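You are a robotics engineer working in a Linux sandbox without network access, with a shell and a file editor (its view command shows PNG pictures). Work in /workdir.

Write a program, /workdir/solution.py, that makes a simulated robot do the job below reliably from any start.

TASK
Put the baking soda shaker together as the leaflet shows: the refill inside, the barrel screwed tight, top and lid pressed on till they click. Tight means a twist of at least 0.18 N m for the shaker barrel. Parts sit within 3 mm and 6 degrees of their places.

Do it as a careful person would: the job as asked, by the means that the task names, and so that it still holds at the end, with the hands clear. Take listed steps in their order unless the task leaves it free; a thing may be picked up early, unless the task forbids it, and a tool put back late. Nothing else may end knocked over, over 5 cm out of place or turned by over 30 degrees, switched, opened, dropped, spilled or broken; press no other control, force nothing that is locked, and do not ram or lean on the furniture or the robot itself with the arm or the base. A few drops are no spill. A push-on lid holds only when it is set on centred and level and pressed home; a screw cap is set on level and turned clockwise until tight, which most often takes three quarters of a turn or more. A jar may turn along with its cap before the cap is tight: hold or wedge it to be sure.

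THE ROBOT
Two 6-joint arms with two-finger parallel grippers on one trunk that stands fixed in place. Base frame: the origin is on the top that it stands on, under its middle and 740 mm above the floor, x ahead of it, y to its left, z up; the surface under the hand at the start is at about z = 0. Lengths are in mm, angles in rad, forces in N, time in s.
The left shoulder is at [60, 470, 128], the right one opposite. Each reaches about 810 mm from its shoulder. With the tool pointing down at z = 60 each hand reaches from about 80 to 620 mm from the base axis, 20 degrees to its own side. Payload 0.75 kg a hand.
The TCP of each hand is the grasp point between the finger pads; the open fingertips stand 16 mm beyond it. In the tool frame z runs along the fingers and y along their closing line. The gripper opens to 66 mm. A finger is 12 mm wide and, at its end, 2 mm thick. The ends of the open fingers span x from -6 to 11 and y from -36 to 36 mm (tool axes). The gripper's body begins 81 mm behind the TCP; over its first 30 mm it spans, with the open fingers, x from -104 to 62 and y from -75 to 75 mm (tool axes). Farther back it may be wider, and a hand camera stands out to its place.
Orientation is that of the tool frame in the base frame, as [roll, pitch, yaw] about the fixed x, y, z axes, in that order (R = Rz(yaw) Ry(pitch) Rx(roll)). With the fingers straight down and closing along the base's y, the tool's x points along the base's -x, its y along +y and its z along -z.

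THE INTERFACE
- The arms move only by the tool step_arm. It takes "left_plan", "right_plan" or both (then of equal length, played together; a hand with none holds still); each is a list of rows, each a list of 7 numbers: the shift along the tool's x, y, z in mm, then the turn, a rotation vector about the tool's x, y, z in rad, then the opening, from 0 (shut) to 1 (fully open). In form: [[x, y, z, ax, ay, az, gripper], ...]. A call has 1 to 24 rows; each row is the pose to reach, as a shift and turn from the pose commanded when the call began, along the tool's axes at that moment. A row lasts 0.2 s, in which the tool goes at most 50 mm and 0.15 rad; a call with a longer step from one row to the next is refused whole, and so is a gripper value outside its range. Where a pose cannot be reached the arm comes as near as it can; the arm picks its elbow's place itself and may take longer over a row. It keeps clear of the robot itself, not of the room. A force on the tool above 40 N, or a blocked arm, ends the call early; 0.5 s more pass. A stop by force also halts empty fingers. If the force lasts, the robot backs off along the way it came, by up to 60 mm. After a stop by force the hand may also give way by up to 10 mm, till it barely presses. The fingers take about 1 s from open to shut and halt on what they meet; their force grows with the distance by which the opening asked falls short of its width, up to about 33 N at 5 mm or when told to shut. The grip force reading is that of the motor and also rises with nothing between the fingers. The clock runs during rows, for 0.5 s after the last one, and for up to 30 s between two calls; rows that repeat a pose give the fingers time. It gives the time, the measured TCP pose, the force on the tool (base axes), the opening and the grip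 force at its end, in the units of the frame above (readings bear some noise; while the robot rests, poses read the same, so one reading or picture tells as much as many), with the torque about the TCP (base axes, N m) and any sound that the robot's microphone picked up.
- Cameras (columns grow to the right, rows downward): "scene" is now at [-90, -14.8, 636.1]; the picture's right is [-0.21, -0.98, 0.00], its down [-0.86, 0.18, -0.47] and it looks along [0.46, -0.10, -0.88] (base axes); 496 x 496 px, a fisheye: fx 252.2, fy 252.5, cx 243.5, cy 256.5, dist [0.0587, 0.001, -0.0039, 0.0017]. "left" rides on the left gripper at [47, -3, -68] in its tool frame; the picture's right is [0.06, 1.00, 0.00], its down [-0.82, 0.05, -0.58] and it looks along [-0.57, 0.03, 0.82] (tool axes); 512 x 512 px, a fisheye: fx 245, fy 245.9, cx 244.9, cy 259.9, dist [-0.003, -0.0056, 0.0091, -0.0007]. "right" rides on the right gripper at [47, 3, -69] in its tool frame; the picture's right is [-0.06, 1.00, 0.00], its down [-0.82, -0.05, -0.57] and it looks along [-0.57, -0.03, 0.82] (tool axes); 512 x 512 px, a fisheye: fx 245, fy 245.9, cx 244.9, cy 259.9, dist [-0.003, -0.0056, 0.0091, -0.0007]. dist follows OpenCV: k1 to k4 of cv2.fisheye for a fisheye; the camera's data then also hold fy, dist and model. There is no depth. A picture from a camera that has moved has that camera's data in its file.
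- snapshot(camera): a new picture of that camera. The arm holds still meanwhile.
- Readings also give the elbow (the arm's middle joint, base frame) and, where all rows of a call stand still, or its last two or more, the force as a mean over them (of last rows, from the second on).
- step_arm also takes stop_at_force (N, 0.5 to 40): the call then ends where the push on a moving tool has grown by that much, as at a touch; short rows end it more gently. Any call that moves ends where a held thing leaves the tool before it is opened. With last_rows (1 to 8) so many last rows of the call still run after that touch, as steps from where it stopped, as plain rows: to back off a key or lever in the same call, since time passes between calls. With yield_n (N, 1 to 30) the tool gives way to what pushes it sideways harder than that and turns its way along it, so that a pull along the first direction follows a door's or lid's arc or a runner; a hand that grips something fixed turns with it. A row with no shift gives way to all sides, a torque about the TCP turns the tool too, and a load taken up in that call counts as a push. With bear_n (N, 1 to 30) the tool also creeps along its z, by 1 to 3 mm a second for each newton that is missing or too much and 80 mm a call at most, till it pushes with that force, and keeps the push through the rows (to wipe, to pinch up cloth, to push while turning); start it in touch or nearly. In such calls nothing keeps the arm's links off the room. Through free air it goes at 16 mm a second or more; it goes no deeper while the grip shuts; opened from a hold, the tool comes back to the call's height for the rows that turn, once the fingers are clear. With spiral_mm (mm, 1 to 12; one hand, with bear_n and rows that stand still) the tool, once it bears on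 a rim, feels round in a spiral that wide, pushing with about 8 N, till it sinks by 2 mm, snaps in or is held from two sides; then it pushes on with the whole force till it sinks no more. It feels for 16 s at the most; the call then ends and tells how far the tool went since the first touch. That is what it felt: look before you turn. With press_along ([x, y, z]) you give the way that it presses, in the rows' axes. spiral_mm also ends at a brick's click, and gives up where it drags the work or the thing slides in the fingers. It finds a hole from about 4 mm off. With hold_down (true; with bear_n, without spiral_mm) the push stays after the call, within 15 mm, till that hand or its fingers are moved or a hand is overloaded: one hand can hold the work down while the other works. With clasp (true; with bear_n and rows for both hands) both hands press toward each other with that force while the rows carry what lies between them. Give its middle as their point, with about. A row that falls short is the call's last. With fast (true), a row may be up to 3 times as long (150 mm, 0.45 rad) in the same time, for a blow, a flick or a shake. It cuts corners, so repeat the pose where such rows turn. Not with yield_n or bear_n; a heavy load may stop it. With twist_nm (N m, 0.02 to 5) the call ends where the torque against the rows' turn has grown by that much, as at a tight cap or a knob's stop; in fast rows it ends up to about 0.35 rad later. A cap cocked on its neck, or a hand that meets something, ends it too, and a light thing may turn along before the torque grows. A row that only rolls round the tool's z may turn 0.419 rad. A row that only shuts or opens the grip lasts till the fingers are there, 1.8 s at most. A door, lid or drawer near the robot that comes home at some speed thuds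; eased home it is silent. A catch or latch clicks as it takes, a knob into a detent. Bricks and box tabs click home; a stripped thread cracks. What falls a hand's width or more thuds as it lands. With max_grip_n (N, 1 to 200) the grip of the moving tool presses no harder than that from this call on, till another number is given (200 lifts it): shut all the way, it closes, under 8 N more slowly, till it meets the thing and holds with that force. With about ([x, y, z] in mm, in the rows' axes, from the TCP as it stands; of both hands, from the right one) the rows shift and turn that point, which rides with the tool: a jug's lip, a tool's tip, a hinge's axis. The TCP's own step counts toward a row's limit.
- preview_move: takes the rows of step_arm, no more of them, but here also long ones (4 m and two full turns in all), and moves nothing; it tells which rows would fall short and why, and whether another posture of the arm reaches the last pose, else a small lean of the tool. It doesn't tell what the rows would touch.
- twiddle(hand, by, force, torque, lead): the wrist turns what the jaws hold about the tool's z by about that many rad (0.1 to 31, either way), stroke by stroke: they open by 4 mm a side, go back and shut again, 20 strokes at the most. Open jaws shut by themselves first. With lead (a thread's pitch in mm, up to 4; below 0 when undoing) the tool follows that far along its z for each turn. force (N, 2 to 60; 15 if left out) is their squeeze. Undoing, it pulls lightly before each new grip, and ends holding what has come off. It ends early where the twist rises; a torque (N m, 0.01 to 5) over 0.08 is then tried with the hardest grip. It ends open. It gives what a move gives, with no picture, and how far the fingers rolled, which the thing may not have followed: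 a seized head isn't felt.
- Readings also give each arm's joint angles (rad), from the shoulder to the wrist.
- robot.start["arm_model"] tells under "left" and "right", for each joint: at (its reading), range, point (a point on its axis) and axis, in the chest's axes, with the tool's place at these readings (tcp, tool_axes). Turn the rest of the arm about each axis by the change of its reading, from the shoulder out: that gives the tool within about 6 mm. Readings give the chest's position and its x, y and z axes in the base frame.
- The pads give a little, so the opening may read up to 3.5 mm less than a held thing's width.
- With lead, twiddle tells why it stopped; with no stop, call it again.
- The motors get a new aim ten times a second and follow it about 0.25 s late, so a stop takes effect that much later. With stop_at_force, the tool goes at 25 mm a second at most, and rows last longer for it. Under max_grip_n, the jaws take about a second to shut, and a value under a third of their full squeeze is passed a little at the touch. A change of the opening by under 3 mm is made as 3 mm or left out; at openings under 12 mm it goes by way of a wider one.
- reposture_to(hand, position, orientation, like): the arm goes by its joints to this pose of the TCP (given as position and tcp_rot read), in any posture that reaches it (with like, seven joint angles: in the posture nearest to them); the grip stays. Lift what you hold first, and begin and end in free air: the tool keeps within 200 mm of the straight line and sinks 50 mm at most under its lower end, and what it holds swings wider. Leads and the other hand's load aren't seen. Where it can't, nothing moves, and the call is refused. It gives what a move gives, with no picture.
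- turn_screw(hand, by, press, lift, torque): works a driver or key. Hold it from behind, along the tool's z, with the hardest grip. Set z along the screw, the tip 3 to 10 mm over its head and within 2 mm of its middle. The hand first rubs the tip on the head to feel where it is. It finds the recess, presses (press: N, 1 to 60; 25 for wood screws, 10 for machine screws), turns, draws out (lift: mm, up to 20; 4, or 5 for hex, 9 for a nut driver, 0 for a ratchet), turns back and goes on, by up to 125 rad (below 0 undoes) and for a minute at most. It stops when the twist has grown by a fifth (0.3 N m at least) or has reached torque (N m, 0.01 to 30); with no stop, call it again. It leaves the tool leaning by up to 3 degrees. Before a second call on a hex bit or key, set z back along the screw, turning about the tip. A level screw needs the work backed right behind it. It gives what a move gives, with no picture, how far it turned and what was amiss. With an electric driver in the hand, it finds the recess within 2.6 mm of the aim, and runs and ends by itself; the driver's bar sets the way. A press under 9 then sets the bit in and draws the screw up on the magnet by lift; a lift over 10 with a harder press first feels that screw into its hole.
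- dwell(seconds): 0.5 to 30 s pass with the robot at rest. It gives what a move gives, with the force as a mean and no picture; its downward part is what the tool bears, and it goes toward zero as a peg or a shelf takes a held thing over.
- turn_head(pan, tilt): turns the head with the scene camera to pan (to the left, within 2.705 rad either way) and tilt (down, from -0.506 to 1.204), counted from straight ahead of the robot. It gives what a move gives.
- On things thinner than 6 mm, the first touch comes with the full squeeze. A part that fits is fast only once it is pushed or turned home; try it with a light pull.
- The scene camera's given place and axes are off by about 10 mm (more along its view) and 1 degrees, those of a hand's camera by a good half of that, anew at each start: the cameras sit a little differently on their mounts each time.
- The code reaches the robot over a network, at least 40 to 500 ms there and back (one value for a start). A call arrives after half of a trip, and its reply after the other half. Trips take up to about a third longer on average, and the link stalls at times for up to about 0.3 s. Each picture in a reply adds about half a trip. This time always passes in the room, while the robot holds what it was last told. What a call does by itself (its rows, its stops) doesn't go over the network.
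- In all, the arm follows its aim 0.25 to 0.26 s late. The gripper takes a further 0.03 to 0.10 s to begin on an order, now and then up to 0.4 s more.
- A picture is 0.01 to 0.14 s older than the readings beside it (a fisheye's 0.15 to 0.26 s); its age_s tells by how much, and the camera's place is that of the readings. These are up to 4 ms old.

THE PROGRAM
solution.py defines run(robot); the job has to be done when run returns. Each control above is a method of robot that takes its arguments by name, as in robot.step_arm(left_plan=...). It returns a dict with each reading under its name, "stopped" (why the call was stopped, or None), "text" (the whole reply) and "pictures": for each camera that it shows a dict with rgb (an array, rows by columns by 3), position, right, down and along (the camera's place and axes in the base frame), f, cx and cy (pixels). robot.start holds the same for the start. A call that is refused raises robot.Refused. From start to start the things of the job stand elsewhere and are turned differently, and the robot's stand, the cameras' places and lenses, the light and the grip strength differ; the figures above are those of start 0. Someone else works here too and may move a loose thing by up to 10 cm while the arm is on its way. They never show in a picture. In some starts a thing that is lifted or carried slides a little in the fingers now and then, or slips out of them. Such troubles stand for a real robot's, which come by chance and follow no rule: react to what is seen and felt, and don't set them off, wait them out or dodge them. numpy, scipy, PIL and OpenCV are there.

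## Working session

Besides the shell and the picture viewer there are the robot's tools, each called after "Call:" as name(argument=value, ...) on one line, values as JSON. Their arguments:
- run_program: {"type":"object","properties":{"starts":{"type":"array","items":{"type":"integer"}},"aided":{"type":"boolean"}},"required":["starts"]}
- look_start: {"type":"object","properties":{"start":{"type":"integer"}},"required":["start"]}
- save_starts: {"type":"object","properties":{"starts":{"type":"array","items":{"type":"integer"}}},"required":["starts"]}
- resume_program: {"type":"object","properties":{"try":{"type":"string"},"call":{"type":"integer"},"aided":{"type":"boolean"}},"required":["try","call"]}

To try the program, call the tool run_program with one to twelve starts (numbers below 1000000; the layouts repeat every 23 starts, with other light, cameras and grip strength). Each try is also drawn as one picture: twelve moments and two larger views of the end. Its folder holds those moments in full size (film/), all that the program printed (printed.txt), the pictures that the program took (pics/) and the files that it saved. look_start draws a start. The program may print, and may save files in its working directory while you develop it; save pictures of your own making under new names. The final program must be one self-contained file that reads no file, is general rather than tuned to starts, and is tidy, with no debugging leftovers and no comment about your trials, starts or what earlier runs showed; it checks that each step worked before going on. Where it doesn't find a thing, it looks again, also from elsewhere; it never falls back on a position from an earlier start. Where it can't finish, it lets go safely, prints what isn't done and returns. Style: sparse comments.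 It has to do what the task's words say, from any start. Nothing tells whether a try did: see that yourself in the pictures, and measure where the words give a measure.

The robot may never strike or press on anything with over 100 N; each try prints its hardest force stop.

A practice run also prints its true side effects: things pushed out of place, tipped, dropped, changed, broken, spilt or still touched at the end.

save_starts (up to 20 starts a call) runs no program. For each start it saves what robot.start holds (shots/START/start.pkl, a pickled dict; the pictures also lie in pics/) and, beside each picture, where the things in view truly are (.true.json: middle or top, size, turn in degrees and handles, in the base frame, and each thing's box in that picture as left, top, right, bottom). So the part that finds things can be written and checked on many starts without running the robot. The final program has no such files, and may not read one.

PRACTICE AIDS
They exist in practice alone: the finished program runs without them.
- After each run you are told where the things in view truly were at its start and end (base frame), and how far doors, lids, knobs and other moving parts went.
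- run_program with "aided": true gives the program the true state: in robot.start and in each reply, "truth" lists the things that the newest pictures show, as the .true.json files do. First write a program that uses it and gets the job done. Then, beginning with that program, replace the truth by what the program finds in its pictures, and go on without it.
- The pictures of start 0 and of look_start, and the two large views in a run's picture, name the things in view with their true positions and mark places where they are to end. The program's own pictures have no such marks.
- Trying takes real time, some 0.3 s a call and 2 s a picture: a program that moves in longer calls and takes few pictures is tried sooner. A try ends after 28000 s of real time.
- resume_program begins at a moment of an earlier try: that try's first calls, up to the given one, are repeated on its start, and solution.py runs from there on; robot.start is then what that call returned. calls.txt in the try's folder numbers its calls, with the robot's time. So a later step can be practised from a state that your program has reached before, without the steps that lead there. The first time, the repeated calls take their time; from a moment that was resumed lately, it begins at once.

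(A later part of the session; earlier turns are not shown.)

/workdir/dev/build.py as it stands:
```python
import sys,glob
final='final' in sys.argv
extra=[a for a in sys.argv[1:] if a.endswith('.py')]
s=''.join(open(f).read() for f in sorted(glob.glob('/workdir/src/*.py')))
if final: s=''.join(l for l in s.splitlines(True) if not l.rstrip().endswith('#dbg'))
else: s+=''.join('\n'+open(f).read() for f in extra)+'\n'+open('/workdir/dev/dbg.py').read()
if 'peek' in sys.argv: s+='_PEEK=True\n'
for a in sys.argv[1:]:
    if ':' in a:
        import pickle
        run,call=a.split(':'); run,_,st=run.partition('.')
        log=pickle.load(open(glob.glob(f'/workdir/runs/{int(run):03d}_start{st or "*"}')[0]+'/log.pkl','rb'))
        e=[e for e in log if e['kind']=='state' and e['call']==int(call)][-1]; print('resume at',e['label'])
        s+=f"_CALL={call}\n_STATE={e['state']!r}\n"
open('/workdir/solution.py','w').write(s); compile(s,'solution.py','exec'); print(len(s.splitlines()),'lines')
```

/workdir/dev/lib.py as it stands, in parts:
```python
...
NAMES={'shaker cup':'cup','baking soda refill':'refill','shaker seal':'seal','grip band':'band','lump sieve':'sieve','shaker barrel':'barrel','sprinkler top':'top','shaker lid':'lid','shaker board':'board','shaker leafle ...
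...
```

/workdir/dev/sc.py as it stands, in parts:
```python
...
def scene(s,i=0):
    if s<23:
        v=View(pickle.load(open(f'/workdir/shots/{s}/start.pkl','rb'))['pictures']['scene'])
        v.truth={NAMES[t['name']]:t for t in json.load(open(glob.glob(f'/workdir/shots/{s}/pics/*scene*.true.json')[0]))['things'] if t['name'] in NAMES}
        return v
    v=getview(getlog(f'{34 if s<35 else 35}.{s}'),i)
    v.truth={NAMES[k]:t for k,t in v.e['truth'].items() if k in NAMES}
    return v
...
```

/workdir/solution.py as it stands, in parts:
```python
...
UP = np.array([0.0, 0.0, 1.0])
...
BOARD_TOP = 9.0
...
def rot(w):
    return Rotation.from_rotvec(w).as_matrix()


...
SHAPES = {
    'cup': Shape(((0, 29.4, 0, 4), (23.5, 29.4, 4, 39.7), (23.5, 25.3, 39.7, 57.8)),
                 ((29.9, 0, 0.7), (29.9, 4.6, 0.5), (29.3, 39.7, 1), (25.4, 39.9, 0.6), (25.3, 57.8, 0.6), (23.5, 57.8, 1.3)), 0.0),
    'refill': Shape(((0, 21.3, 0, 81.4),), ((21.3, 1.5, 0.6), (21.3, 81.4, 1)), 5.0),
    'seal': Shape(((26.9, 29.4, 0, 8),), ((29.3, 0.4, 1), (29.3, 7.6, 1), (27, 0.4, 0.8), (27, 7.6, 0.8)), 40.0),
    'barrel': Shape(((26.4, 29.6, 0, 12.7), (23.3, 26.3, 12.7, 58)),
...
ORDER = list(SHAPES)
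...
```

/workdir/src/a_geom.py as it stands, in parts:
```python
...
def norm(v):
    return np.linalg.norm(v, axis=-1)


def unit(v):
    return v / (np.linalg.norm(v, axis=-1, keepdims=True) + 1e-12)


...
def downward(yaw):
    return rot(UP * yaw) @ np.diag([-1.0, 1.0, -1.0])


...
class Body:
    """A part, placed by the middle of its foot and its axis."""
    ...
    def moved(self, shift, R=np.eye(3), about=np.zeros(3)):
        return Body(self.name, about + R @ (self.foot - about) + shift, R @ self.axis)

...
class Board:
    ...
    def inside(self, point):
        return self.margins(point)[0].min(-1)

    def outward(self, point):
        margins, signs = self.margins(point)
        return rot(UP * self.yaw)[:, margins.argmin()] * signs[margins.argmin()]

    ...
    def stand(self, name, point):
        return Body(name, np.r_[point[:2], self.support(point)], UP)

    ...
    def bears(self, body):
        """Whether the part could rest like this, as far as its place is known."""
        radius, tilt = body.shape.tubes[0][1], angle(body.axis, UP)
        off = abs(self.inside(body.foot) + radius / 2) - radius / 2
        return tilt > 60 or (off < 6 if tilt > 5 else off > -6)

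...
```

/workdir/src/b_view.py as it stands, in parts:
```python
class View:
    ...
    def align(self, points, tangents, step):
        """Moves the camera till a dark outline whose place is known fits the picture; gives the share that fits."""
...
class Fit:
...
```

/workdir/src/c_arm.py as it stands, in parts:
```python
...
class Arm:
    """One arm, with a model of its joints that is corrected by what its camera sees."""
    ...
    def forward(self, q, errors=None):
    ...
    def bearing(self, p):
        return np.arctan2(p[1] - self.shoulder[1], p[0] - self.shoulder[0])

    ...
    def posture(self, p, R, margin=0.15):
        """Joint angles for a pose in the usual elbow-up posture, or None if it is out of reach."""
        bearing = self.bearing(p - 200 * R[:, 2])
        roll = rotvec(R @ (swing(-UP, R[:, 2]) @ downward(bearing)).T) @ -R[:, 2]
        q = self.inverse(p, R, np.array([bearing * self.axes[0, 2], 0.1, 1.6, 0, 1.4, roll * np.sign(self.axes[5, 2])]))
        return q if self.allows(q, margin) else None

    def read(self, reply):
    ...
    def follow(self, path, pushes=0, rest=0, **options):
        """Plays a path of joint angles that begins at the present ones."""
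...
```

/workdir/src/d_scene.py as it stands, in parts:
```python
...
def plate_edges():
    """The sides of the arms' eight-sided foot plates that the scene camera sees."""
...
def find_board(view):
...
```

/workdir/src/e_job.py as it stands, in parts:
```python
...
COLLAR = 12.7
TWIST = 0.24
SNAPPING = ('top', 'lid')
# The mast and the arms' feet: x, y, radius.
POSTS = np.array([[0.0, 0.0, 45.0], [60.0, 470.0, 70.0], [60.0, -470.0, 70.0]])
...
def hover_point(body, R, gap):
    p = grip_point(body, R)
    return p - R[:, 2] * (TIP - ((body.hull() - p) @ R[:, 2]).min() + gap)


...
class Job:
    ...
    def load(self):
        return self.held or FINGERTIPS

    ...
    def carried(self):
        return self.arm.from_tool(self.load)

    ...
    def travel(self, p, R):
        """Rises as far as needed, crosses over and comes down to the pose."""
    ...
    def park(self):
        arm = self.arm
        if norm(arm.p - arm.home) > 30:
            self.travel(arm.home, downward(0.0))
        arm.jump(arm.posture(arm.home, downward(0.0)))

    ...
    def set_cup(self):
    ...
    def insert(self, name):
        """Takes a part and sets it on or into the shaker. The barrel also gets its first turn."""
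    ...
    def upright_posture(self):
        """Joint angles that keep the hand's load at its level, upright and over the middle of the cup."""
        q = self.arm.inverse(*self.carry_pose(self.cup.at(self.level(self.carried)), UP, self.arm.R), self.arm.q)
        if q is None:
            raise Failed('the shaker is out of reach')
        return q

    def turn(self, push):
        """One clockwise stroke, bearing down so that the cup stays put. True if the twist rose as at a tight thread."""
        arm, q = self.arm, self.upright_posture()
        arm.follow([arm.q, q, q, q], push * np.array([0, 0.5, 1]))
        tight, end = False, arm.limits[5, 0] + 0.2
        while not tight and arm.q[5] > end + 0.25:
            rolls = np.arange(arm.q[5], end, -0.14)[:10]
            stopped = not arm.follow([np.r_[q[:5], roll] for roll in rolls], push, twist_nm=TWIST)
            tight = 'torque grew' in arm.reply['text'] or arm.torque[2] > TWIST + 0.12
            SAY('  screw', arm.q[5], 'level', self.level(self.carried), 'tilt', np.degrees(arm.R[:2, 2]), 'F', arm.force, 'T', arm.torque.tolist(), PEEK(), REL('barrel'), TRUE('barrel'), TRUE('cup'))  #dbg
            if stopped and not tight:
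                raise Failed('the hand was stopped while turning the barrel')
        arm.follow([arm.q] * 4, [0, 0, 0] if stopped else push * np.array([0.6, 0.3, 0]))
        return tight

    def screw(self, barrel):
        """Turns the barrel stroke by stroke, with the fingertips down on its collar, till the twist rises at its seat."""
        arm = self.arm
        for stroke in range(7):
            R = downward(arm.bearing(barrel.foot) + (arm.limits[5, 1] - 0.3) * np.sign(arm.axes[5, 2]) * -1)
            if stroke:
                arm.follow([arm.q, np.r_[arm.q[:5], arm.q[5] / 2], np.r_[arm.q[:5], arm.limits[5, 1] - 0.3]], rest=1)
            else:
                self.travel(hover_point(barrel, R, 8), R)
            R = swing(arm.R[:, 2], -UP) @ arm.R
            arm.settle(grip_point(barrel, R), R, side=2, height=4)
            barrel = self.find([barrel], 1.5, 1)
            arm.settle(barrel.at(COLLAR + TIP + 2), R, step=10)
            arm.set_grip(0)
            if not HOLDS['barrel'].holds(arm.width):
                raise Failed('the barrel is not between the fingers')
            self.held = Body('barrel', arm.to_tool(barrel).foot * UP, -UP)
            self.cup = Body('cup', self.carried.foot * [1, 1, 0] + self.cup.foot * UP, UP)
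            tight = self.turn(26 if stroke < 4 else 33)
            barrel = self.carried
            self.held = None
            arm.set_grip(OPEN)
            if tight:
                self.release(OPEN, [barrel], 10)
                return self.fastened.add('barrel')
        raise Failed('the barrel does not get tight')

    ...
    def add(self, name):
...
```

```bash
cd /workdir && python3 - <<'E'
p='src/e_job.py'; s=open(p).read()
s=s.replace("""        tight, end = False, arm.limits[5, 0] + 0.2
        while not tight and arm.q[5] > end + 0.25:
            rolls = np.arange(arm.q[5], end, -0.14)[:10]
            stopped = not arm.follow([np.r_[q[:5], roll] for roll in rolls], push, twist_nm=TWIST)
""","""        tight = stopped = False
        while not tight and arm.sign * arm.q[5] > 0.25 - ROLL:
            rolls = arm.sign * np.arange(arm.sign * arm.q[5], -ROLL, -0.14)[:10]
            stopped = not arm.follow([np.r_[q[:5], roll] for roll in rolls], push, twist_nm=TWIST)
""")
s=s.replace("""            R = downward(arm.bearing(barrel.foot) + (arm.limits[5, 1] - 0.3) * np.sign(arm.axes[5, 2]) * -1)
            if stroke:
                arm.follow([arm.q, np.r_[arm.q[:5], arm.q[5] / 2], np.r_[arm.q[:5], arm.limits[5, 1] - 0.3]], rest=1)
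            else:
                self.travel(hover_point(barrel, R, 8), R)
""","""            if stroke:
                arm.follow([np.r_[arm.q[:5], roll] for roll in np.linspace(arm.q[5], arm.sign * ROLL, 5)], rest=1)
            else:
                R = downward(arm.bearing(barrel.foot) + ROLL)
                self.travel(hover_point(barrel, R, 8), R)
""")
s=s.replace("TWIST = 0.24\n","TWIST = 0.24\nROLL = 2.8\n")
open(p,'w').write(s)
p='src/c_arm.py'; s=open(p).read()
s=s.replace("np.array([bearing * self.axes[0, 2], 0.1, 1.6, 0, 1.4, roll * np.sign(self.axes[5, 2])])","np.array([-self.sign * bearing, 0.1, 1.6, 0, 1.4, self.sign * roll])")
open(p,'w').write(s)
E
python3 dev/build.py
```

```text
1598 lines
```

Call:
run_program(starts=[19,5], aided=true)

```text
start 19: the program ran to its end; ended at 677 s after 448 calls; force stops 0; side effects: none; picture: runs/036_start19/film.png
truly, at the start (base frame, mm): shaker cup middle [254.0, 125.0, 38.0], turned 15.0 degrees; baking soda refill middle [256.0, 251.0, 50.0], turned 135.0 degrees; shaker seal middle [306.0, 396.0, 13.0], turned -92.0 degrees; grip band middle [280.0, 0.0, 23.0], turned -22.0 degrees; lump sieve middle [197.0, -228.0, 17.0], turned 31.0 degrees; shaker barrel middle [218.0, 374.0, 38.0], turned -32.0 degrees; sprinkler top middle [298.0, -173.0, 25.0], turned 11.0 degrees; shaker lid middle [109.0, 76.0, 6.0], turned -167.0 degrees; shaker board middle [357.0, 84.0, 5.0], turned -92.0 degrees; shaker leaflet middle [677.0, 80.0, 133.0], turned -90.0 degrees
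truly, at the end (base frame, mm): shaker cup middle [220.0, -3.0, 38.0], turned -3.0 degrees; shaker seal middle [221.0, -3.0, 53.0], turned 73.0 degrees; grip band middle [220.0, -4.0, 84.0], turned 74.0 degrees; shaker barrel middle [220.0, -3.0, 86.0], turned 16.0 degrees; sprinkler top middle [220.0, -3.0, 119.0], turned -72.0 degrees; shaker lid middle [220.0, -3.0, 133.0], turned -166.0 degrees
real 822 cpu 73

start 5: the program ran to its end; ended at 280 s after 169 calls; force stops 0; side effects: none; picture: runs/036_start5/film.png
truly, at the start (base frame, mm): shaker cup middle [305.0, 149.0, 38.0], turned -113.0 degrees; baking soda refill middle [102.0, 130.0, 21.0], turned -93.0 degrees; shaker seal middle [248.0, 264.0, 13.0], turned 31.0 degrees; grip band middle [207.0, 44.0, 23.0], turned -158.0 degrees; lump sieve middle [145.0, -95.0, 12.0], turned -132.0 degrees; shaker barrel middle [331.0, 491.0, 38.0], turned 69.0 degrees; sprinkler top middle [303.0, -279.0, 23.0], turned -60.0 degrees; shaker lid middle [193.0, -180.0, 15.0], turned -147.0 degrees; shaker board middle [370.0, 130.0, 5.0], turned -90.0 degrees; shaker leaflet middle [683.0, 159.0, 133.0], turned -90.0 degrees
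truly, at the end (base frame, mm): shaker cup middle [249.0, -2.0, 38.0], turned -121.0 degrees; baking soda refill middle [102.0, 130.0, 21.0], turned -93.0 degrees; shaker seal middle [248.0, 264.0, 13.0], turned 31.0 degrees; grip band middle [423.0, 175.0, 23.0], turned -132.0 degrees; lump sieve middle [145.0, -95.0, 12.0], turned -132.0 degrees; shaker barrel middle [331.0, 491.0, 38.0], turned 69.0 degrees; sprinkler top middle [303.0, -279.0, 23.0], turned -60.0 degrees; shaker lid middle [193.0, -180.0, 15.0], turned -147.0 degrees; shaker board middle [370.0, 130.0, 5.0], turned -90.0 degrees
Stopped: no free way to [ 30. 133.  85.]. Not done: refill, seal, barrel, band, sieve, top, lid.
real 280 cpu 48
```

```bash
cd /workdir; grep -v "^\[[0-9]* [0-9]*s v[-0-9]*\]   \(held\|stack\|find\)" runs/036_start19/say.txt | cut -c1-210
```

```text
[4 5s v-1] CHECK cup
[7 8s v0] survey cup[255. 128.  38.]t0 T(254,125,38 t0 y15) refill[257. 253.  50.]t0 T(256,251,50 t0 y135) seal[307. 395.  13.]t0 T(306,396,13 t0 y-92) barrel[216. 374.  38.]t0 T(218,374,38 t0 y-32) band[281.  
[7 8s v0] site (np.float64(135.46679648763384), array([230.,   0.,   9.]))
[7 8s v0] grip plan band left room 40.96 lean 0.0 q [ 1.1  0.7  1.2  0.   1.3 -0. ]
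[7 8s v0] travel left [281.5  -1.5  88. ] room 35.24 z 231.1 18
[18 24s v4]   miss [-1.4 -0.9 -0.5]
[20 31s v4] gripped band 42.2 0.1
[22 33s v5] travel left [381.3 130.3  71.5] room 25.0 z 74.0 6
[27 40s v6]   down [379.5 129.3  12.3] [ 5.9 -6.1  1.6]
[28 41s v6]   down [379.9 129.4   8.6] [-7.1  6.6  4.6]
[29 43s v6]   down [380.6 128.7   8.4] [ 3.1 -4.2  8.8]
[31 45s v6] grip plan cup left room 44.46 lean 0.0 q [ 1.1  0.2  1.8  0.   1.1 -0. ]
[31 45s v6] travel left [255.9 126.1 117.8] room 31.49 z 90.0 7
[44 58s v11]   miss [ 0.3 -0.8 -1.6]
[46 62s v11] gripped cup 50.5 18.8
[48 63s v12] travel left [231.   -2.7  94.7] room 25.0 z 98.3 5
[53 70s v13]   down [229.6  -0.6  10. ] [-1.2  2.3  2. ]
[54 72s v13]   down [230.1  -2.7   7.2] [ 2.9 -9.9  8.3]
[55 73s v13]   down [229.8  -2.8   6.9] [-1.1  2.6  7.3]
[57 76s v13] travel left [300. 470. 230.] room 27.56 z 110.0 18
[63 85s v14] survey cup[221.  -8.  38.]t0 T(221,-10,38 t0 y7) refill[257. 253.  50.]t0 T(256,251,50 t0 y135) seal[307. 395.  13.]t0 T(306,396,13 t0 y-92) barrel[216. 374.  38.]t0 T(218,374,38 t0 y-32) band[378.
[64 90s v14] travel right [234.8 -13.7 117.8] room 35.47 z 232.3 39
[84 122s v23] tune right [ -6.9  -4.5  -2.7  35.8  14.  -32.5 185.2 296.3  -0.4  -1.    5.1  -1.4  -0.5] 
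 [[ 0.8 -1.4 -0.  -0.1  0.6  0.5  0.  -1.4  0.3]
 [-0.6  0.1 -1.1 -0.4  0.6  1.5  0.3 -0.3  0.2]
 [ 0.3 -0.4  0.4  1.9 -0.5  0.1 -1.6  0.3 -0.1]
 [-0.9 -0.2 -0.1 -0.6  0.2  0.4  0.9  1.3 -0.1]
 [ 0.2 -0.3  0.4 -0.8 -0.3 -0.   1.2  0.   0.3]]
[84 122s v23] travel right [ 300. -470.  230.] room 22.73 z 97.8 19
[87 129s v23] travel left [234.8  -2.  117.8] room 35.47 z 231.2 39
[107 161s v32] tune left [ -1.4  -0.3  -0.5  52.4 -41.4  60.8 -22.8 -13.6   0.7  -1.7  -0.8   7.2   1.2] 
 [[ 0.  -1.1 -0.5  0.7 -0.  -0.2  0.3 -0.4  1.6]
 [-0.5 -0.4  0.6 -2.3  1.7  0.7  0.9 -0.2 -0.9]
 [-0.9 -0.7  0.5 -0.2  2.1 -2.4  2.6 -0.  -0.4]
 [-0.4  0.2  0.2  0.3 -1.  -1.4  0.4  0.9 -0. ]
 [-0.  -0.1  0.   0.5  0.9  2.9 -0.3 -0.5  0.2]]
[107 161s v32] CHECK refill
[107 161s v32] grip plan refill left room 75.72 lean 0.0 q [ 0.8 -0.1  2.1 -0.1  1.1 -0. ]
[107 161s v32] travel left [258.  251.8 141.4] room 20.65 z 97.79 20
[118 176s v36]   miss [-0.6  1.  -0.8]
[120 180s v36] gripped refill 42.8 8.9
[122 181s v37] CHECK holding refill
[122 181s v37] travel left [264.6  19.1 156.9] room 26.77 z 170.0 22
[129 193s v39]   gate cup goal 4 gap 0.95 off [ 0.3  0.7 -0. ] F [ 2.8 -9.5  1.4] R(-1,2,58.3 t1)
[131 195s v40]   gate cup goal -4.5 gap -7.25 off [0.  0.5 0. ] F [ 3.  -9.4  1.4] R(0,1,51.3 t0)
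[132 198s v40]   sink 23.4 floor 5.0 F [ 0.3 -1.6  2.3] R(0,1,23.3 t0)
[133 199s v40]   sink 4.97 floor 5.0 F [-1.1  2.2  9.2] R(0,0,5.3 t0)
[135 202s v40] travel left [197.1  64.7 119.2] room 38.35 z 150.0 27
[140 212s v41] INSPECT refill 0.72 level 5.08 ang 1.26 off 1.85 R(0,1,5.3 t0) T(221,-10,38 t0 y7)
[140 212s v41] CHECK seal
[140 212s v41] grip plan seal left room 31.18 lean 0.0 q [ 0.3 -0.1  2.4 -0.1  0.9 -2.2]
[140 212s v41] travel left [305.3 394.2  68. ] room 29.92 z 119.61 23
[151 228s v45]   miss [-0.5 -0.6 -0.1]
[153 231s v45] gripped seal 45.9 0.0
[155 232s v46] CHECK holding seal
[155 232s v46] travel left [265.2  18.5 128.7] room 35.0 z 150.0 46
[163 250s v48]   gate refill goal 4 gap 3.63 off [ 1.1  0.2 -0. ] F [ 2.5 -5.9  3. ] R(-1,2,84.0 t2)
[165 252s v49]   gate refill goal -4.5 gap -6.6 off [-1.2  0.3  0. ] F [ 2.1 -8.   2.1] R(0,2,75.0 t2)
[167 254s v50]   gate cup goal 4 gap 2.28 off [ 0.2 -0.7 -0. ] F [-3.8 11.6 -1.2] R(1,0,60.0 t2)
[169 256s v51]   gate cup goal -4.5 gap -2.81 off [ 0.2 -1.2 -0. ] F [ 0.7 -4.9  3.4] R(1,0,55.0 t2)
[174 262s v52]   tips 71.89 [-0.4 -1.6  0. ] R(0,0,53.0 t1)
[176 264s v53]   tips 69.81 [ 0.2 -1.3  0. ] R(0,0,53.0 t1)
[178 266s v54]   tips 67.78 [-0.  -0.4 -0. ] R(0,0,53.0 t1)
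[180 269s v54]   press 10 level 53.11 tilt [-0.   0.1] F [-1.9  8.1  4.8]   R(0,0,52.0 t0) T(221,-10,38 t0 y7)
[181 271s v54]   press 14 level 52.81 tilt [-0.   0.1] F [-0.3 -1.9 13.2]   R(0,0,52.0 t1) T(221,-10,38 t0 y7)
[182 273s v54]   press 18 level 49.09 tilt [-0.1  0.3] F [ 1.2 -5.3 14.5]   R(0,0,48.0 t1) T(221,-10,38 t0 y7)
[183 274s v54]   press 22 level 44.44 tilt [-0.1  0.5] F [ 0.7 -5.  15.3]   R(0,1,44.0 t1) T(221,-10,38 t0 y7)
[184 276s v54]   press 26 level 40.55 tilt [-0.   0.4] F [ 2.  -4.4 23.2]   R(0,1,40.0 t0) T(221,-10,38 t0 y7)
[186 280s v54] travel left [197.   63.8 119.6] room 38.35 z 150.0 27
[191 289s v55] INSPECT seal 0.65 level 38.51 ang 4.3 off 0.3 R(0,1,40.0 t0) T(221,-10,38 t0 y7)
[191 289s v55] CHECK barrel
[191 289s v55] grip plan barrel left room 37.04 lean 0.0 q [ 0.6 -0.4  2.6 -0.1  1.  -0. ]
[191 289s v55] travel left [215.6 373.5 118. ] room 34.69 z 115.41 12
[200 301s v59]   miss [-0.5  0.7  0.3]
[202 304s v59] gripped barrel 51.5 33.0
[204 306s v60] CHECK holding barrel
[204 306s v60] travel left [263.   17.  161.9] room 21.49 z 170.0 18
[211 317s v62]   gate refill goal 4 gap 1.29 off [0.7 2.4 0. ] F [  4.  -11.    2.6] R(-2,2,87.0 t1)
[213 320s v63]   gate refill goal -4.5 gap -5.87 off [-0.8  1.  -0. ] F [ 3.1 -8.5  2.8] R(0,2,80.0 t1)
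[215 321s v64]   gate refill goal 4 gap 2.93 off [-0.4 -0.5  0. ] F [-5.1 14.9 -3.2] R(0,0,77.0 t0)
[217 324s v65]   gate refill goal -4.5 gap -4.08 off [ 1.   0.6 -0. ] F [ 2.1 -6.5  2.2] R(0,1,70.0 t1)
[219 326s v66]   gate cup goal 4 gap 1.79 off [0.2 1.6 0. ] F [  3.9 -11.1   2.2] R(0,2,60.0 t1)
[221 327s v67]   gate cup goal 3 gap 4.38 off [-0.1 -2.   0. ] F [ 2.2 -6.8  0.6] R(1,-1,62.0 t1)
[223 329s v68]   gate cup goal 3 gap 0.73 off [-0.8  2.   0. ] F [ 1.6 -4.7 -0.2] R(-1,3,59.0 t0)
[225 331s v69]   gate cup goal 3 gap 4.69 off [ 0.3 -0.7  0. ] F [-0.3  0.9 -1.3] R(-1,0,63.0 t0)
[227 334s v70]   gate cup goal -4.5 gap -3.8 off [ 0.3 -0.  -0. ] F [  4.2 -10.5   6.4] R(0,0,54.0 t0)
[229 338s v70]   screw 0.48 level 53.62 tilt [-0.3  0.4] F [-2.1  4.6 10.4] T [-0.21, -0.21, 0.02]  R(0,-1,53.0 t0) T(222,-10,91 t0 y-41) T(222,-9,38 t0 y6)
[230 341s v70]   screw -0.78 level 52.81 tilt [-0.3  0.4] F [ 0.2 -0.5 11.7] T [0.05, -0.22, 0.03]  R(0,0,53.0 t0) T(222,-9,91 t0 y-113) T(222,-9,38 t0 y6)
[231 343s v70]   screw -2.04 level 52.28 tilt [-0.5  0.5] F [-0.9  3.8  8.1] T [-0.23, -0.16, 0.03]  R(0,0,52.0 t0) T(222,-9,90 t0 y175) T(222,-9,38 t0 y6)
[232 345s v70]   screw -2.74 level 51.88 tilt [-0.5  0.6] F [ 3.2 -7.9 12.7] T [0.38, 0.05, 0.03]  R(0,0,52.0 t0) T(222,-9,90 t0 y135) T(222,-9,38 t0 y6)
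[235 349s v70] travel left [220.7  -7.1 145.1] room 39.22 z 170.0 51
[250 378s v71]   screw 1.49 level 51.73 tilt [ 0.1 -0.3] F [-1.3  3.4 17.8] T [-0.38, 0.12, 0.04]  R(0,0,51.0 t0) T(221,-7,89 t0 y63) T(221,-7,38 t0 y6)
[251 380s v71]   screw 0.24 level 50.95 tilt [ 0.  -0.4] F [-0.2  1.7 18.7] T [-0.34, 0.25, 0.05]  R(0,0,51.0 t0) T(221,-6,89 t0 y-9) T(221,-6,38 t0 y6)
[252 383s v71]   screw -1.02 level 50.23 tilt [-0.2 -0.2] F [-1.7  4.1 16.2] T [-0.62, -0.04, 0.01]  R(0,0,50.0 t0) T(221,-6,88 t0 y-81) T(221,-6,38 t0 y6)
[253 385s v71]   screw -2.27 level 49.58 tilt [-0.2  0.2] F [-1.2  4.6 17.6] T [-0.54, -0.11, 0.03]  R(0,0,49.0 t0) T(221,-6,87 t0 y-153) T(221,-6,38 t0 y5)
[254 387s v71]   screw -2.68 level 49.35 tilt [-0.1  0.3] F [ 0.8 -2.6 21.4] T [-0.29, 0.0, 0.05]  R(0,0,49.0 t0) T(221,-6,87 t0 y-176) T(221,-6,38 t0 y5)
[268 411s v72]   screw 1.55 level 49.04 tilt [-0.  -0.2] F [  3.8 -11.3  24.5] T [0.52, 0.42, 0.07]  R(0,0,49.0 t0) T(221,-5,87 t0 y112) T(221,-5,38 t0 y5)
[269 414s v72]   screw 0.29 level 48.43 tilt [-0.1 -0.4] F [-1.8  3.4 17. ] T [-0.34, 0.07, 0.01]  R(0,1,48.0 t0) T(221,-4,86 t0 y40) T(221,-5,38 t0 y5)
[270 416s v72]   < step_arm ['stopped in row 5 (left hand): the torque grew by the amount asked; the commanded pose is now the measured one']
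[270 416s v72]   screw -0.14 level 48.0 tilt [-0.2 -0.1] F [ 1.8 -4.3  2.6] T [0.35, 0.16, -0.08]  R(0,0,48.0 t0) T(220,-4,86 t0 y15) T(220,-4,38 t0 y-3)
[274 421s v72] travel left [197.9  68.3 138.7] room 39.34 z 170.0 3
[278 425s v73] INSPECT barrel 0.78 level 48.15 ang 0.07 off 0.18 R(0,0,48.0 t0) T(220,-3,38 t0 y-3)
[278 425s v73] CHECK band
[278 425s v73] grip plan band left room 91.5 lean 0.0 q [ 0.8  0.5  1.4 -0.1  1.2 -0.1]
[278 425s v73] travel left [379.  122.2  88. ] room 29.27 z 142.63 8
[289 436s v77]   miss [1.  0.6 1. ]
[291 439s v77] gripped band 46.5 0.0
[293 441s v78] CHECK holding band
[293 441s v78] travel left [265.7  26.1 169.9] room 34.38 z 190.0 22
[300 453s v80]   gate barrel goal 4 gap 4.73 off [-1.3  0.6  0. ] F [ 3.  -9.2  3.4] R(1,1,111.0 t1)
[302 455s v81]   gate barrel goal -4.5 gap 2.52 off [-0.5 -2.5  0. ] F [ 0.4 -2.   4.2] R(2,-2,109.0 t1)
[304 457s v82]   gate barrel goal 3 gap 8.32 off [-0.2 -2.9  0. ] F [-1.8  8.7 -3.6] R(2,-2,115.0 t1)
[306 459s v83]   gate barrel goal 3 gap 7.45 off [ 0.2 -1.3  0. ] F [ 2.8 -6.3  3.3] R(1,-2,114.0 t1)
[308 462s v84]   gate barrel goal -4.5 gap -4.13 off [-0.4 -0.7  0. ] F [ 2.6 -8.2  3.2] R(0,-1,103.0 t1)
[309 464s v84]   sink 84.52 floor 83.01 F [ 0.7 -5.3  4. ] R(1,-1,86.0 t1)
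[310 465s v84]   sink 82.2 floor 83.01 F [ 3.3 -8.2  3.1] R(1,-1,84.0 t1)
[312 468s v84] travel left [196.1  69.9 139.3] room 38.55 z 170.0 27
[317 477s v85] INSPECT band 0.65 level 60.48 ang 3.5 off 0.36 R(0,0,61.0 t0) T(220,-4,38 t0 y-3)
[317 477s v85] CHECK sieve
[317 477s v85] grip plan sieve right room 51.41 lean 0.0 q [ 1.1 -0.   2.3 -0.   0.9  0. ]
[317 477s v85] travel left [300. 470. 230.] room 48.18 z 136.85 19
[320 487s v85] travel right [ 198.4 -223.9   75. ] room 35.79 z 230.47 16
[329 498s v89]   miss [-0.  -0.5 -0.4]
[331 501s v89] gripped sieve 51.8 9.8
[333 503s v90] CHECK holding sieve
[333 503s v90] travel right [263.4 -28.7 151.6] room 32.27 z 170.0 24
[340 516s v92]   gate barrel goal 4 gap 5.98 off [ 1.6  2.1 -0. ] F [-0.2  1.   2.4] R(0,3,113.5 t1)
[342 518s v93]   gate barrel goal 3 gap -0.16 off [-0.5  0.8  0. ] F [ 5.8 17.4  2.8] R(1,1,107.5 t1)
[344 520s v94]   gate barrel goal -4.5 gap -2.92 off [ 0.9  1.  -0. ] F [1.  2.2 3.5] R(0,2,104.5 t1)
[345 522s v94]   sink 100.37 floor 98.6 F [ 2.4  9.8 10.9] R(0,1,101.5 t1)
[346 523s v94]   sink 100.49 floor 98.6 F [ 3.6  9.5 10.4] R(0,0,101.5 t1)
[348 526s v94] travel right [196.  -73.4 147.4] room 30.29 z 170.0 27
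[353 536s v95] INSPECT sieve 0.77 level 98.75 ang 0.75 off 0.22 R(0,0,98.5 t0) T(220,-3,38 t0 y-3)
[353 536s v95] CHECK top
[353 536s v95] grip plan top right room 65.53 lean 0.0 q [ 0.9  0.3  1.9 -0.   1.   0. ]
[353 536s v95] travel right [ 302.4 -170.1   91. ] room 35.26 z 147.58 7
[363 548s v99]   miss [-0.1  0.4  1.1]
[365 551s v99] gripped top 58.3 22.3
[367 553s v100] CHECK holding top
[367 553s v100] travel right [264.5 -28.  161.4] room 21.94 z 170.0 23
[374 566s v102]   gate sieve goal 4.0 gap -2.43 off [ 0.1 -0.6  0. ] F [ 3.1 11.2  2.4] R(1,-1,112.5 t1)
[375 568s v102]   sink 94.64 floor 93.8 F [3.3 8.6 4.4] R(1,-1,96.5 t2)
[379 574s v102]   tips 129.81 [-2.6  0.5  0. ] R(0,-1,95.5 t0)
[380 575s v102]   tips 129.67 [-0.9 -0.3  0. ] R(0,-1,95.5 t0)
[382 578s v102]   press 12 level 95.72 tilt [-0.2  0.2] F [ 3.1  8.7 13.5]   R(0,0,95.5 t0) T(220,-3,38 t0 y-3)
[383 579s v102]   press 18 level 95.6 tilt [-0.   0.1] F [ 0.9  1.5 15.2]   R(0,0,95.5 t0) T(220,-3,38 t0 y-3)
[384 581s v102]   < step_arm ['heard: snap']
[384 581s v102]   press 24 level 94.68 tilt [ 0.1 -0. ] F [ 0.2 -2.1 17.3] heard: snap  R(0,0,94.5 t0) T(220,-3,38 t0 y-3)
[386 584s v102] travel right [196.8 -73.7 159. ] room 38.87 z 190.0 27
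[391 594s v103] INSPECT top 0.66 level 93.42 ang 1.2 off 1.16 R(0,0,94.5 t0) T(220,-3,38 t0 y-3)
[391 594s v103] CHECK lid
[391 594s v103] grip plan lid left room 14.25 lean 0.0 q [ 1.4  0.3  1.8 -0.   1.   1.9]
[391 594s v103] travel right [ 300. -470.  230.] room 45.87 z 159.75 19
[394 603s v103] travel left [110.8  77.6  62.8] room 14.25 z 225.73 18
[411 621s v109]   miss [0.  0.6 0. ]
[413 624s v109] gripped lid 48.7 21.6
[415 625s v110] CHECK holding lid
[415 625s v110] travel left [264.6  27.  166.6] room 13.44 z 170.0 5
[422 634s v112]   gate top goal 4.0 gap 3.45 off [ 1.4  1.9 -0.1] F [  4.8 -17.4   2.9] R(-2,0,129.1 t1)
[424 636s v113]   gate top goal 3.0 gap 0.9 off [ 0.4  1.9 -0. ] F [ 2.1 -7.5  2.7] R(-1,1,126.1 t1)
[426 639s v114]   gate top goal 3.0 gap 1.92 off [-0.6 -1.4  0.1] F [-0.4  0.3 -3. ] R(2,-1,127.1 t1)
[428 641s v115]   gate top goal 3.0 gap -2.3 off [ 0.4  0.9 -0. ] F [-4.1 14.1 -4.7] R(0,0,123.1 t1)
[429 643s v115]   sink 118.5 floor 117.5 F [  4.  -11.3  10. ] R(0,0,119.1 t0)
[433 648s v115]   tips 132.96 [-0.1 -0.8  0. ] R(0,-1,119.1 t0)
[435 651s v115]   press 12 level 120.88 tilt [ 0.1 -0.2] F [ 0.9 -0.1 11.2]   R(0,1,119.1 t0) T(220,-4,38 t0 y-3)
[436 653s v115]   press 18 level 120.85 tilt [ 0.1 -0.1] F [ 1.3  0.4 16.3]   R(0,0,119.1 t0) T(220,-3,38 t0 y-3)
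[437 655s v115]   press 24 level 120.81 tilt [0.  0.1] F [-3.1  8.2 17. ]   R(0,0,119.1 t0) T(220,-3,38 t0 y-3)
[438 656s v115]   < step_arm ['heard: snap']
[438 656s v115]   press 29 level 119.91 tilt [0.  0.1] F [-2.2  7.7 18.6] heard: snap  R(0,0,118.1 t0) T(220,-3,38 t0 y-3)
[440 659s v115] travel left [197.   69.3 161.4] room 36.38 z 190.0 27
[445 669s v116] INSPECT lid 0.68 level 117.09 ang 1.26 off 0.55 R(0,0,118.1 t0) T(220,-3,38 t0 y-3)
[445 669s v116] travel left [300. 470. 230.] room 48.84 z 163.95 19
```

```bash
cd /workdir && cut -c1-230 runs/036_start5/say.txt | grep -v "survey" | tail -50
```

```text
[107 164s v33] CHECK refill
[107 164s v33] grip plan refill left room 22.22 lean 54.43 q [1.1 0.4 1.9 0.5 1.2 0.8]
[107 164s v33] travel left [176.1 131.5  80.1] room 28.37 z 110.0 11
[111 170s v34]   find refill 0.6 moved [ 1.5 -3.9 -0.7] ang 3.77 tool [ 61.4   0.5 112.1] T(102,130,21 t90 y-93)
[111 170s v34]   label -0.03 0.64
[111 170s v34] grip plan refill left room 17.19 lean 54.43 q [ 1.9  0.3  2.1 -0.7  1.1  2.2]
[111 170s v34] FAILED refill no free way to [ 30. 136.  84.]
[112 172s v34] travel left [300. 470. 230.] room 42.06 z 78.42 12
[117 179s v35] grip plan refill left room 22.22 lean 54.43 q [1.1 0.4 1.9 0.5 1.2 0.8]
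[117 179s v35] travel left [176.1 131.6  80.1] room 43.88 z 231.69 12
[120 187s v36]   find refill 0.6 moved [ 1.6 -4.5 -0.4] ang 4.16 tool [ 60.9   1.3 113.2] T(102,130,21 t90 y-93)
[120 187s v36]   label -0.03 0.64
[120 187s v36] grip plan refill left room 18.03 lean 54.43 q [ 1.9  0.3  2.1 -0.7  1.1 -0.9]
[120 187s v36] FAILED refill no free way to [ 26. 137.  82.]
[121 190s v36] travel left [300. 470. 230.] room 43.69 z 79.84 12
[126 196s v37] grip plan refill left room 22.22 lean 54.43 q [1.1 0.4 1.9 0.5 1.2 0.8]
[126 196s v37] travel left [176.1 131.6  80.1] room 43.88 z 229.97 12
[129 204s v38]   find refill 0.56 moved [ 0.6 -4.1 -6. ] ang 3.13 tool [ 58.7  -0.6 118.8] T(102,130,21 t90 y-93)
[129 204s v38]   label -0.0 0.65
[129 204s v38] grip plan refill left room 16.6 lean 54.43 q [ 1.9  0.3  2.1 -0.7  1.1  2.3]
[129 204s v38] FAILED refill no free way to [ 29. 135.  84.]
[130 206s v38] travel left [300. 470. 230.] room 43.57 z 79.89 12
[135 213s v39] grip plan refill left room 22.22 lean 54.43 q [1.1 0.4 1.9 0.5 1.2 0.8]
[135 213s v39] travel left [176.  131.5  80.1] room 43.88 z 228.53 12
[138 221s v40]   find refill 0.59 moved [ 1.6 -4.6 -0.7] ang 4.17 tool [ 60.3   2.4 112.3] T(102,130,21 t90 y-93)
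[138 221s v40]   label -0.03 0.63
[138 221s v40] grip plan refill left room 18.01 lean 54.43 q [ 1.9  0.3  2.1 -0.7  1.1 -0.9]
[138 221s v40] FAILED refill no free way to [ 26. 137.  82.]
[139 224s v40] travel left [300. 470. 230.] room 43.1 z 79.35 12
[144 230s v41] grip plan refill left room 22.22 lean 54.43 q [1.1 0.4 1.9 0.5 1.2 0.8]
[144 230s v41] travel left [176.1 131.6  80.1] room 43.88 z 230.3 12
[147 238s v42]   find refill 0.62 moved [ 1.7 -4.2 -1.1] ang 3.86 tool [ 59.3   2.4 114.5] T(102,130,21 t90 y-93)
[147 238s v42]   label -0.03 0.63
[147 238s v42] grip plan refill left room 17.32 lean 54.43 q [ 1.9  0.3  2.1 -0.7  1.1  2.2]
[147 238s v42] FAILED refill no free way to [ 30. 136.  85.]
[148 241s v42] travel left [300. 470. 230.] room 45.32 z 81.26 12
[153 247s v43] grip plan refill left room 22.22 lean 54.43 q [1.1 0.4 1.9 0.5 1.2 0.8]
[153 247s v43] travel left [176.1 131.6  80.1] room 43.88 z 229.48 12
[156 255s v44]   find refill 0.6 moved [ 1.1 -4.7 -0.3] ang 3.9 tool [ 61.   -0.2 113.3] T(102,130,21 t90 y-93)
[156 255s v44]   label -0.03 0.63
[156 255s v44] grip plan refill left room 17.34 lean 54.43 q [ 1.9  0.3  2.1 -0.7  1.1  2.2]
[156 255s v44] FAILED refill no free way to [ 30. 136.  85.]
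[157 258s v44] travel left [300. 470. 230.] room 43.56 z 79.9 12
[162 264s v45] grip plan refill left room 22.22 lean 54.43 q [1.1 0.4 1.9 0.5 1.2 0.8]
[162 264s v45] travel left [176.  129.   80.1] room 43.88 z 229.79 12
[165 272s v46]   find refill 0.6 moved [ 1.3 -1.6 -0.9] ang 3.93 tool [ 59.7   3.6 112.7] T(102,130,21 t90 y-93)
[165 272s v46]   label -0.03 0.64
[165 272s v46] grip plan refill left room 14.87 lean 54.43 q [ 1.9  0.3  2.1 -0.7  1.1  2.2]
[165 272s v46] FAILED refill no free way to [ 30. 133.  85.]
[166 274s v46] travel left [300. 470. 230.] room 43.23 z 79.96 12
```

View /workdir/runs/036_start19/film.png

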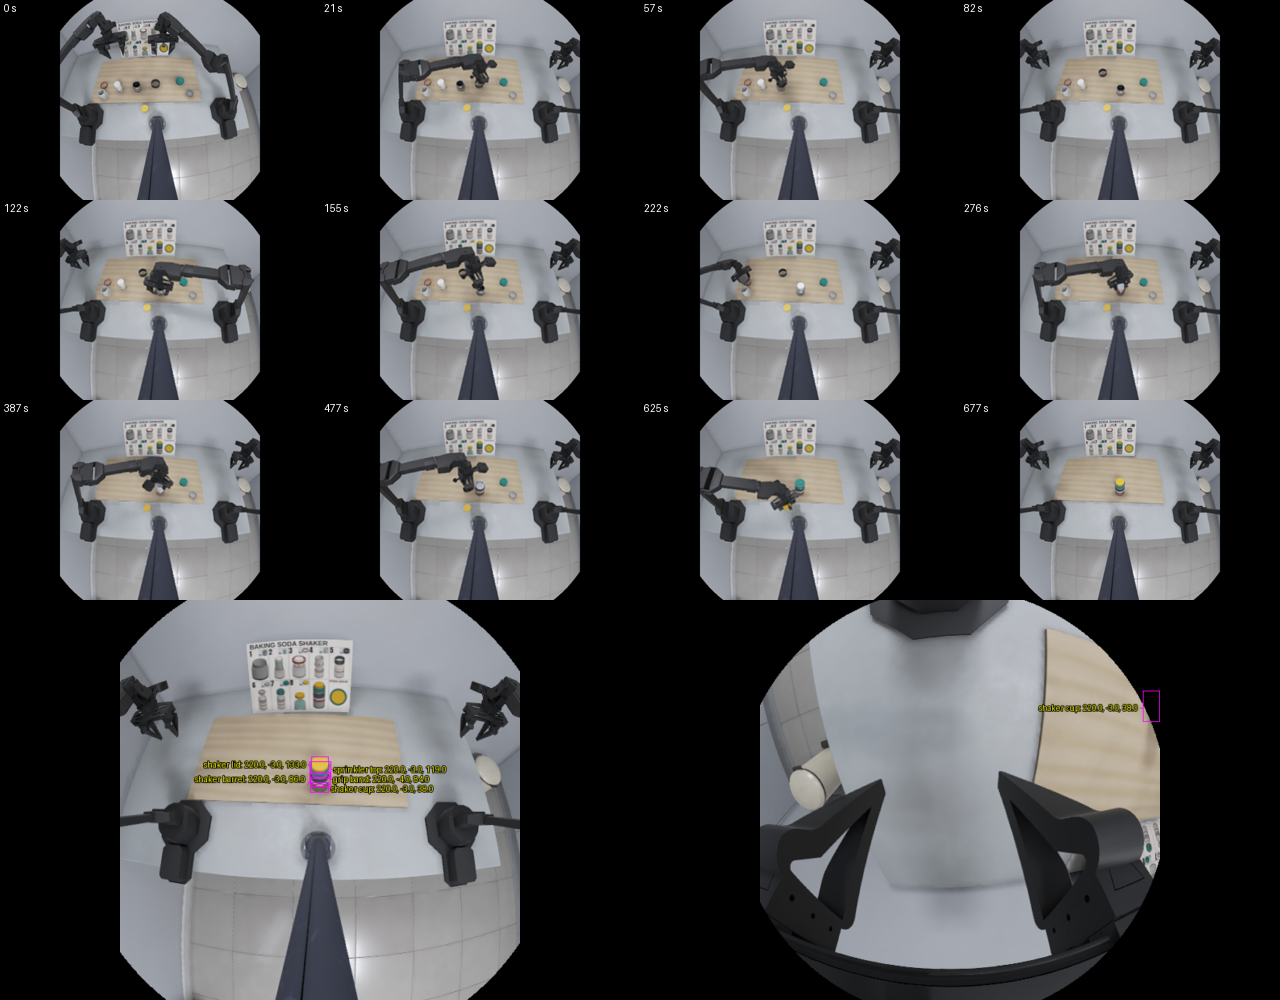

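```bash
cd /workdir && cat > dev/dry.py <<'E'
# kinematic dry run of the plan on all layouts: python3 dev/dry.py [layouts] [-v] [seed=N]
import sys,time; sys.path.insert(0,'/workdir/dev')
import lib
from lib import *
G=lib.__dict__
V='-v' in sys.argv
seed=[int(a[5:]) for a in sys.argv if a.startswith('seed=')]
out=[]
def say(*a):
    s=' '.join(str(round(float(x),1) if isinstance(x,(float,np.floating)) else x) for x in a); out.append(s)
    if V: print(s)
G['SAY']=say
for n in ('TRUE','REL','PEEK','CHECK'): G[n]=lambda *a:''
class R:
    class Refused(Exception): pass
def truth(k):
    T=json.load(open(glob.glob(f'/workdir/shots/{k}/pics/*scene*.true.json')[0])); T=T['things'] if isinstance(T,dict) else T
    T={NAMES[t['name']]:t for t in T}
    b=T['board']; board=Board(np.array(b['centre'][:2],float),np.radians((b['yaw']+45)%90-45)); parts={}
    for n in ORDER:
        t=T[n]; c=np.array(t['centre'],float)
        if t['tilt']>60: ax=np.array([-1.,0,0]); ax=rot(UP*np.radians(t['yaw']+90))@ax
        else: ax=unit(UP+np.tan(np.radians(t['tilt']))*board.outward(c))
        parts[n]=Body(n,c-ax*SHAPES[n].height/2,ax)
    return board,parts
def setq(a,q): a.q=np.array(q); a.p,a.R,_=a.forward(a.q)
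def follow(a,path,pushes=0,rest=0,**o):
    job=a.job; old=a.q; setq(a,path[-1]); a.heard='snap'
    job.rows+=len(path); job.calls+=1
    if job.held is not None and job.carried.foot[2]<BOARD_TOP-3 and job.carried.axis[2]>0.99 and a.p[2]<a.forward(old)[0][2]: setq(a,old)
    return True
def set_grip(a,w,f=200): a.width=w if w>0 else 52.
Arm.follow=follow; Arm.set_grip=set_grip; Arm.jump=setq; Arm.look=lambda a:None; Arm.learn=lambda a:None
def tune(a,s,b): a.tuned=True; return True
Arm.tune=tune
G['foot_first']=lambda v,b:b
def find(j,g,*a): return j.parts.get(g[0].name,g[0]) if g[0].name not in ORDER[:j.count] else g[0]
Job.find=find
Job.see_held=lambda j,*a:None
Job.see_stack=lambda j,*a:{b.name:b.top for b in j.stack}
def survey(j,n):
    j.park()
    if j.held is not None: raise SystemExit('held')
Job.survey=survey
def turn(j,push): j.upright_posture(); q=j.arm.q.copy(); q[5]=-2.7*j.arm.sign; setq(j.arm,q); j.turns+=1; return j.turns>2
Job.turn=turn
G['search']=lambda v,g,*a,**k:Fit([g[0]],1,1)
class Tint_:
    def __init__(s,*a): pass
    def fit(s,g): return g[0]
    def share(s,b): return 1
G['Tint']=Tint_
def dry(k,rng=None):
    r=R(); r.start=pickle.load(open(f'/workdir/shots/{k}/start.pkl','rb')); job=Job(r); job.rows=job.calls=job.turns=0
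    job.board,job.parts=truth(k); out.clear()
    if rng is not None:
        for _ in range(100):
            n=ORDER[rng.integers(8)]; b=job.parts[n]; d=rot(UP*rng.uniform(0,7))[:,0]*rng.uniform(55,100); m=b.middle+d
            if b.axis[2]>0.5: b=job.board.stand(n,m); 
            else: b=b.moved(d)
            if all(norm((o.middle-m)[:2])>70 for o in job.parts.values() if o.name!=n) and (norm(m[:2]-POSTS[:,:2])>[85,140,140]).all() and m[0]>0 and (job.board.bears(b) if b.axis[2]>0.5 else job.board.inside(m)<-45): job.parts[n]=b; break
        out.append(f'MOVED {n} {np.round(m)}')
    for a in job.arms: a.job=job; setq(a,a.posture(a.home,downward(0.)))
    t=time.time()
    try:
        for n in ORDER: job.set_cup() if n=='cup' else job.add(n)
        job.park(); res='ok'
    except Failed as e: res=f'FAIL {n}: {e}'
    rooms=[(float(s.split('room')[1].split()[0]),s.split()[2] if s.startswith('grip') else 'travel') for s in out if 'room' in s]
    print(k,res,'site',job.cup.foot[:2].round() if job.cup else None,'picks',sum(s.startswith('grip') for s in out),'rows',job.rows,'tight',[x for x in rooms if x[0]<10],'leans',[(s.split()[2],s.split()[7]) for s in out if s.startswith('grip') and float(s.split()[7])>1],[s for s in out if s.startswith('MOVED')],'%.0fs'%(time.time()-t),flush=True)
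    return job
if __name__=='__main__':
    for k in [int(a) for a in sys.argv[1:] if a.isdigit()] or range(23):
        for s in seed or [None]: dry(k,None if s is None else np.random.default_rng(s*100+k))
E
ls shots/0/pics | head; OMP_NUM_THREADS=1 python3 dev/dry.py 2>&1 | cut -c1-250
```

```text
000_left.json
000_left.png
000_left.true.json
000_right.json
000_right.png
000_right.true.json
000_scene.json
000_scene.png
000_scene.true.json
Traceback (most recent call last):
  File "/workdir/dev/dry.py", line 74, in <module>
    for s in seed or [None]: dry(k,None if s is None else np.random.default_rng(s*100+k))
                             ~~~^^^^^^^^^^^^^^^^^^^^^^^^^^^^^^^^^^^^^^^^^^^^^^^^^^^^^^^^^
  File "/workdir/dev/dry.py", line 55, in dry
    job.board,job.parts=truth(k); out.clear()
                        ~~~~~^^^
  File "/workdir/dev/dry.py", line 19, in truth
    b=T['board']; board=Board(np.array(b['centre'][:2],float),np.radians((b['yaw']+45)%90-45)); parts={}
      ~^^^^^^^^^
KeyError: 'board'
```

```bash
cd /workdir && cat dev/sc.py; head -c 700 shots/5/pics/000_scene.true.json
```

```text
import sys; sys.path.insert(0,'/workdir/dev')
from lib import *
def scene(s,i=0):
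    if s<23:
        v=View(pickle.load(open(f'/workdir/shots/{s}/start.pkl','rb'))['pictures']['scene'])
        v.truth={NAMES[t['name']]:t for t in json.load(open(glob.glob(f'/workdir/shots/{s}/pics/*scene*.true.json')[0]))['things'] if t['name'] in NAMES}
        return v
    v=getview(getlog(f'{34 if s<35 else 35}.{s}'),i)
    v.truth={NAMES[k]:t for k,t in v.e['truth'].items() if k in NAMES}
    return v
def truebody(v,n,board):
    t=v.truth[n]; c=np.array(t['centre'],float)
    if t['tilt']>60: axis=np.array([-1.0,0,0])
    else: axis=UP if t['tilt']<3 else rot(np.cross(UP,board.outward(c))*np.radians(t['tilt']))@UP
    return Body(n,c-axis*SHAPES[n].height/2,axis)
{"time_s": 0.0, "things": [{"name": "shaker cup", "centre": [305.0, 149.0, 38.0], "size": [59.0, 59.0, 58.0], "yaw": -113.0, "tilt": 0, "foot_top_z": [9.0, 67.0], "box": [171, 248, 193, 275]}, {"name": "baking soda refill", "centre": [102.0, 130.0, 21.0], "size": [43.0, 43.0, 82.0], "yaw": -93.0, "tilt": 90, "foot_top_z": [-4.0, 46.0], "box": [173, 314, 196, 350]}, {"name": "shaker seal", "centre": [248.0, 264.0, 13.0], "size": [59.0, 59.0, 8.0], "yaw": 31.0, "tilt": 0, "foot_top_z": [9.0, 17.0], "box": [133, 273, 154, 293]}, {"name": "grip band", "centre": [207.0, 44.0, 23.0], "size": [60.0, 60.0, 28.0], "yaw": -158.0, "tilt": 0, "foot_top_z": [9.0, 37.0], "box": [207, 281, 230, 306]}, {"na
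```

```bash
cd /workdir && python3 - <<'E'
import sys; sys.path.insert(0,'dev')
from sc import *
D={}
for k in range(23):
    T={**scene(k).truth,**scene(k+23,1).truth,**scene(k+23).truth}
    if len(T)<10: print(k,set(NAMES.values())-set(T))
    if 'board' not in T:
        v=scene(k+23); v.align(*plate_edges(),3); b=find_board(v); T['board']=dict(centre=[*b.middle,5],yaw=np.degrees(b.yaw))
    D[k]=T
json.dump(D,open('dev/layouts.json','w'))
E
python3 - <<'E'
p='/workdir/dev/dry.py'; s=open(p).read()
a=s.index("    T=json.load(open(glob"); b=s.index("    b=T['board']")
s=s[:a]+"    T=json.load(open('/workdir/dev/layouts.json'))[str(k)]\n"+s[b:]
open(p,'w').write(s)
E
OMP_NUM_THREADS=1 python3 dev/dry.py 2>&1 | cut -c1-250
```

```text
0 {'board', 'leaflet'}
9 {'board', 'leaflet'}
Traceback (most recent call last):
  File "/workdir/dev/dry.py", line 73, in <module>
    for s in seed or [None]: dry(k,None if s is None else np.random.default_rng(s*100+k))
                             ~~~^^^^^^^^^^^^^^^^^^^^^^^^^^^^^^^^^^^^^^^^^^^^^^^^^^^^^^^^^
  File "/workdir/dev/dry.py", line 69, in dry
    print(k,res,'site',job.cup.foot[:2].round() if job.cup else None,'picks',sum(s.startswith('grip') for s in out),'rows',job.rows,'tight',[x for x in rooms if x[0]<10],'leans',[(s.split()[2],s.split()[7]) for s in out if s.startswith('grip') and fl
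                                                                                                                                                                                                                                                          
IndexError: list index out of range
```

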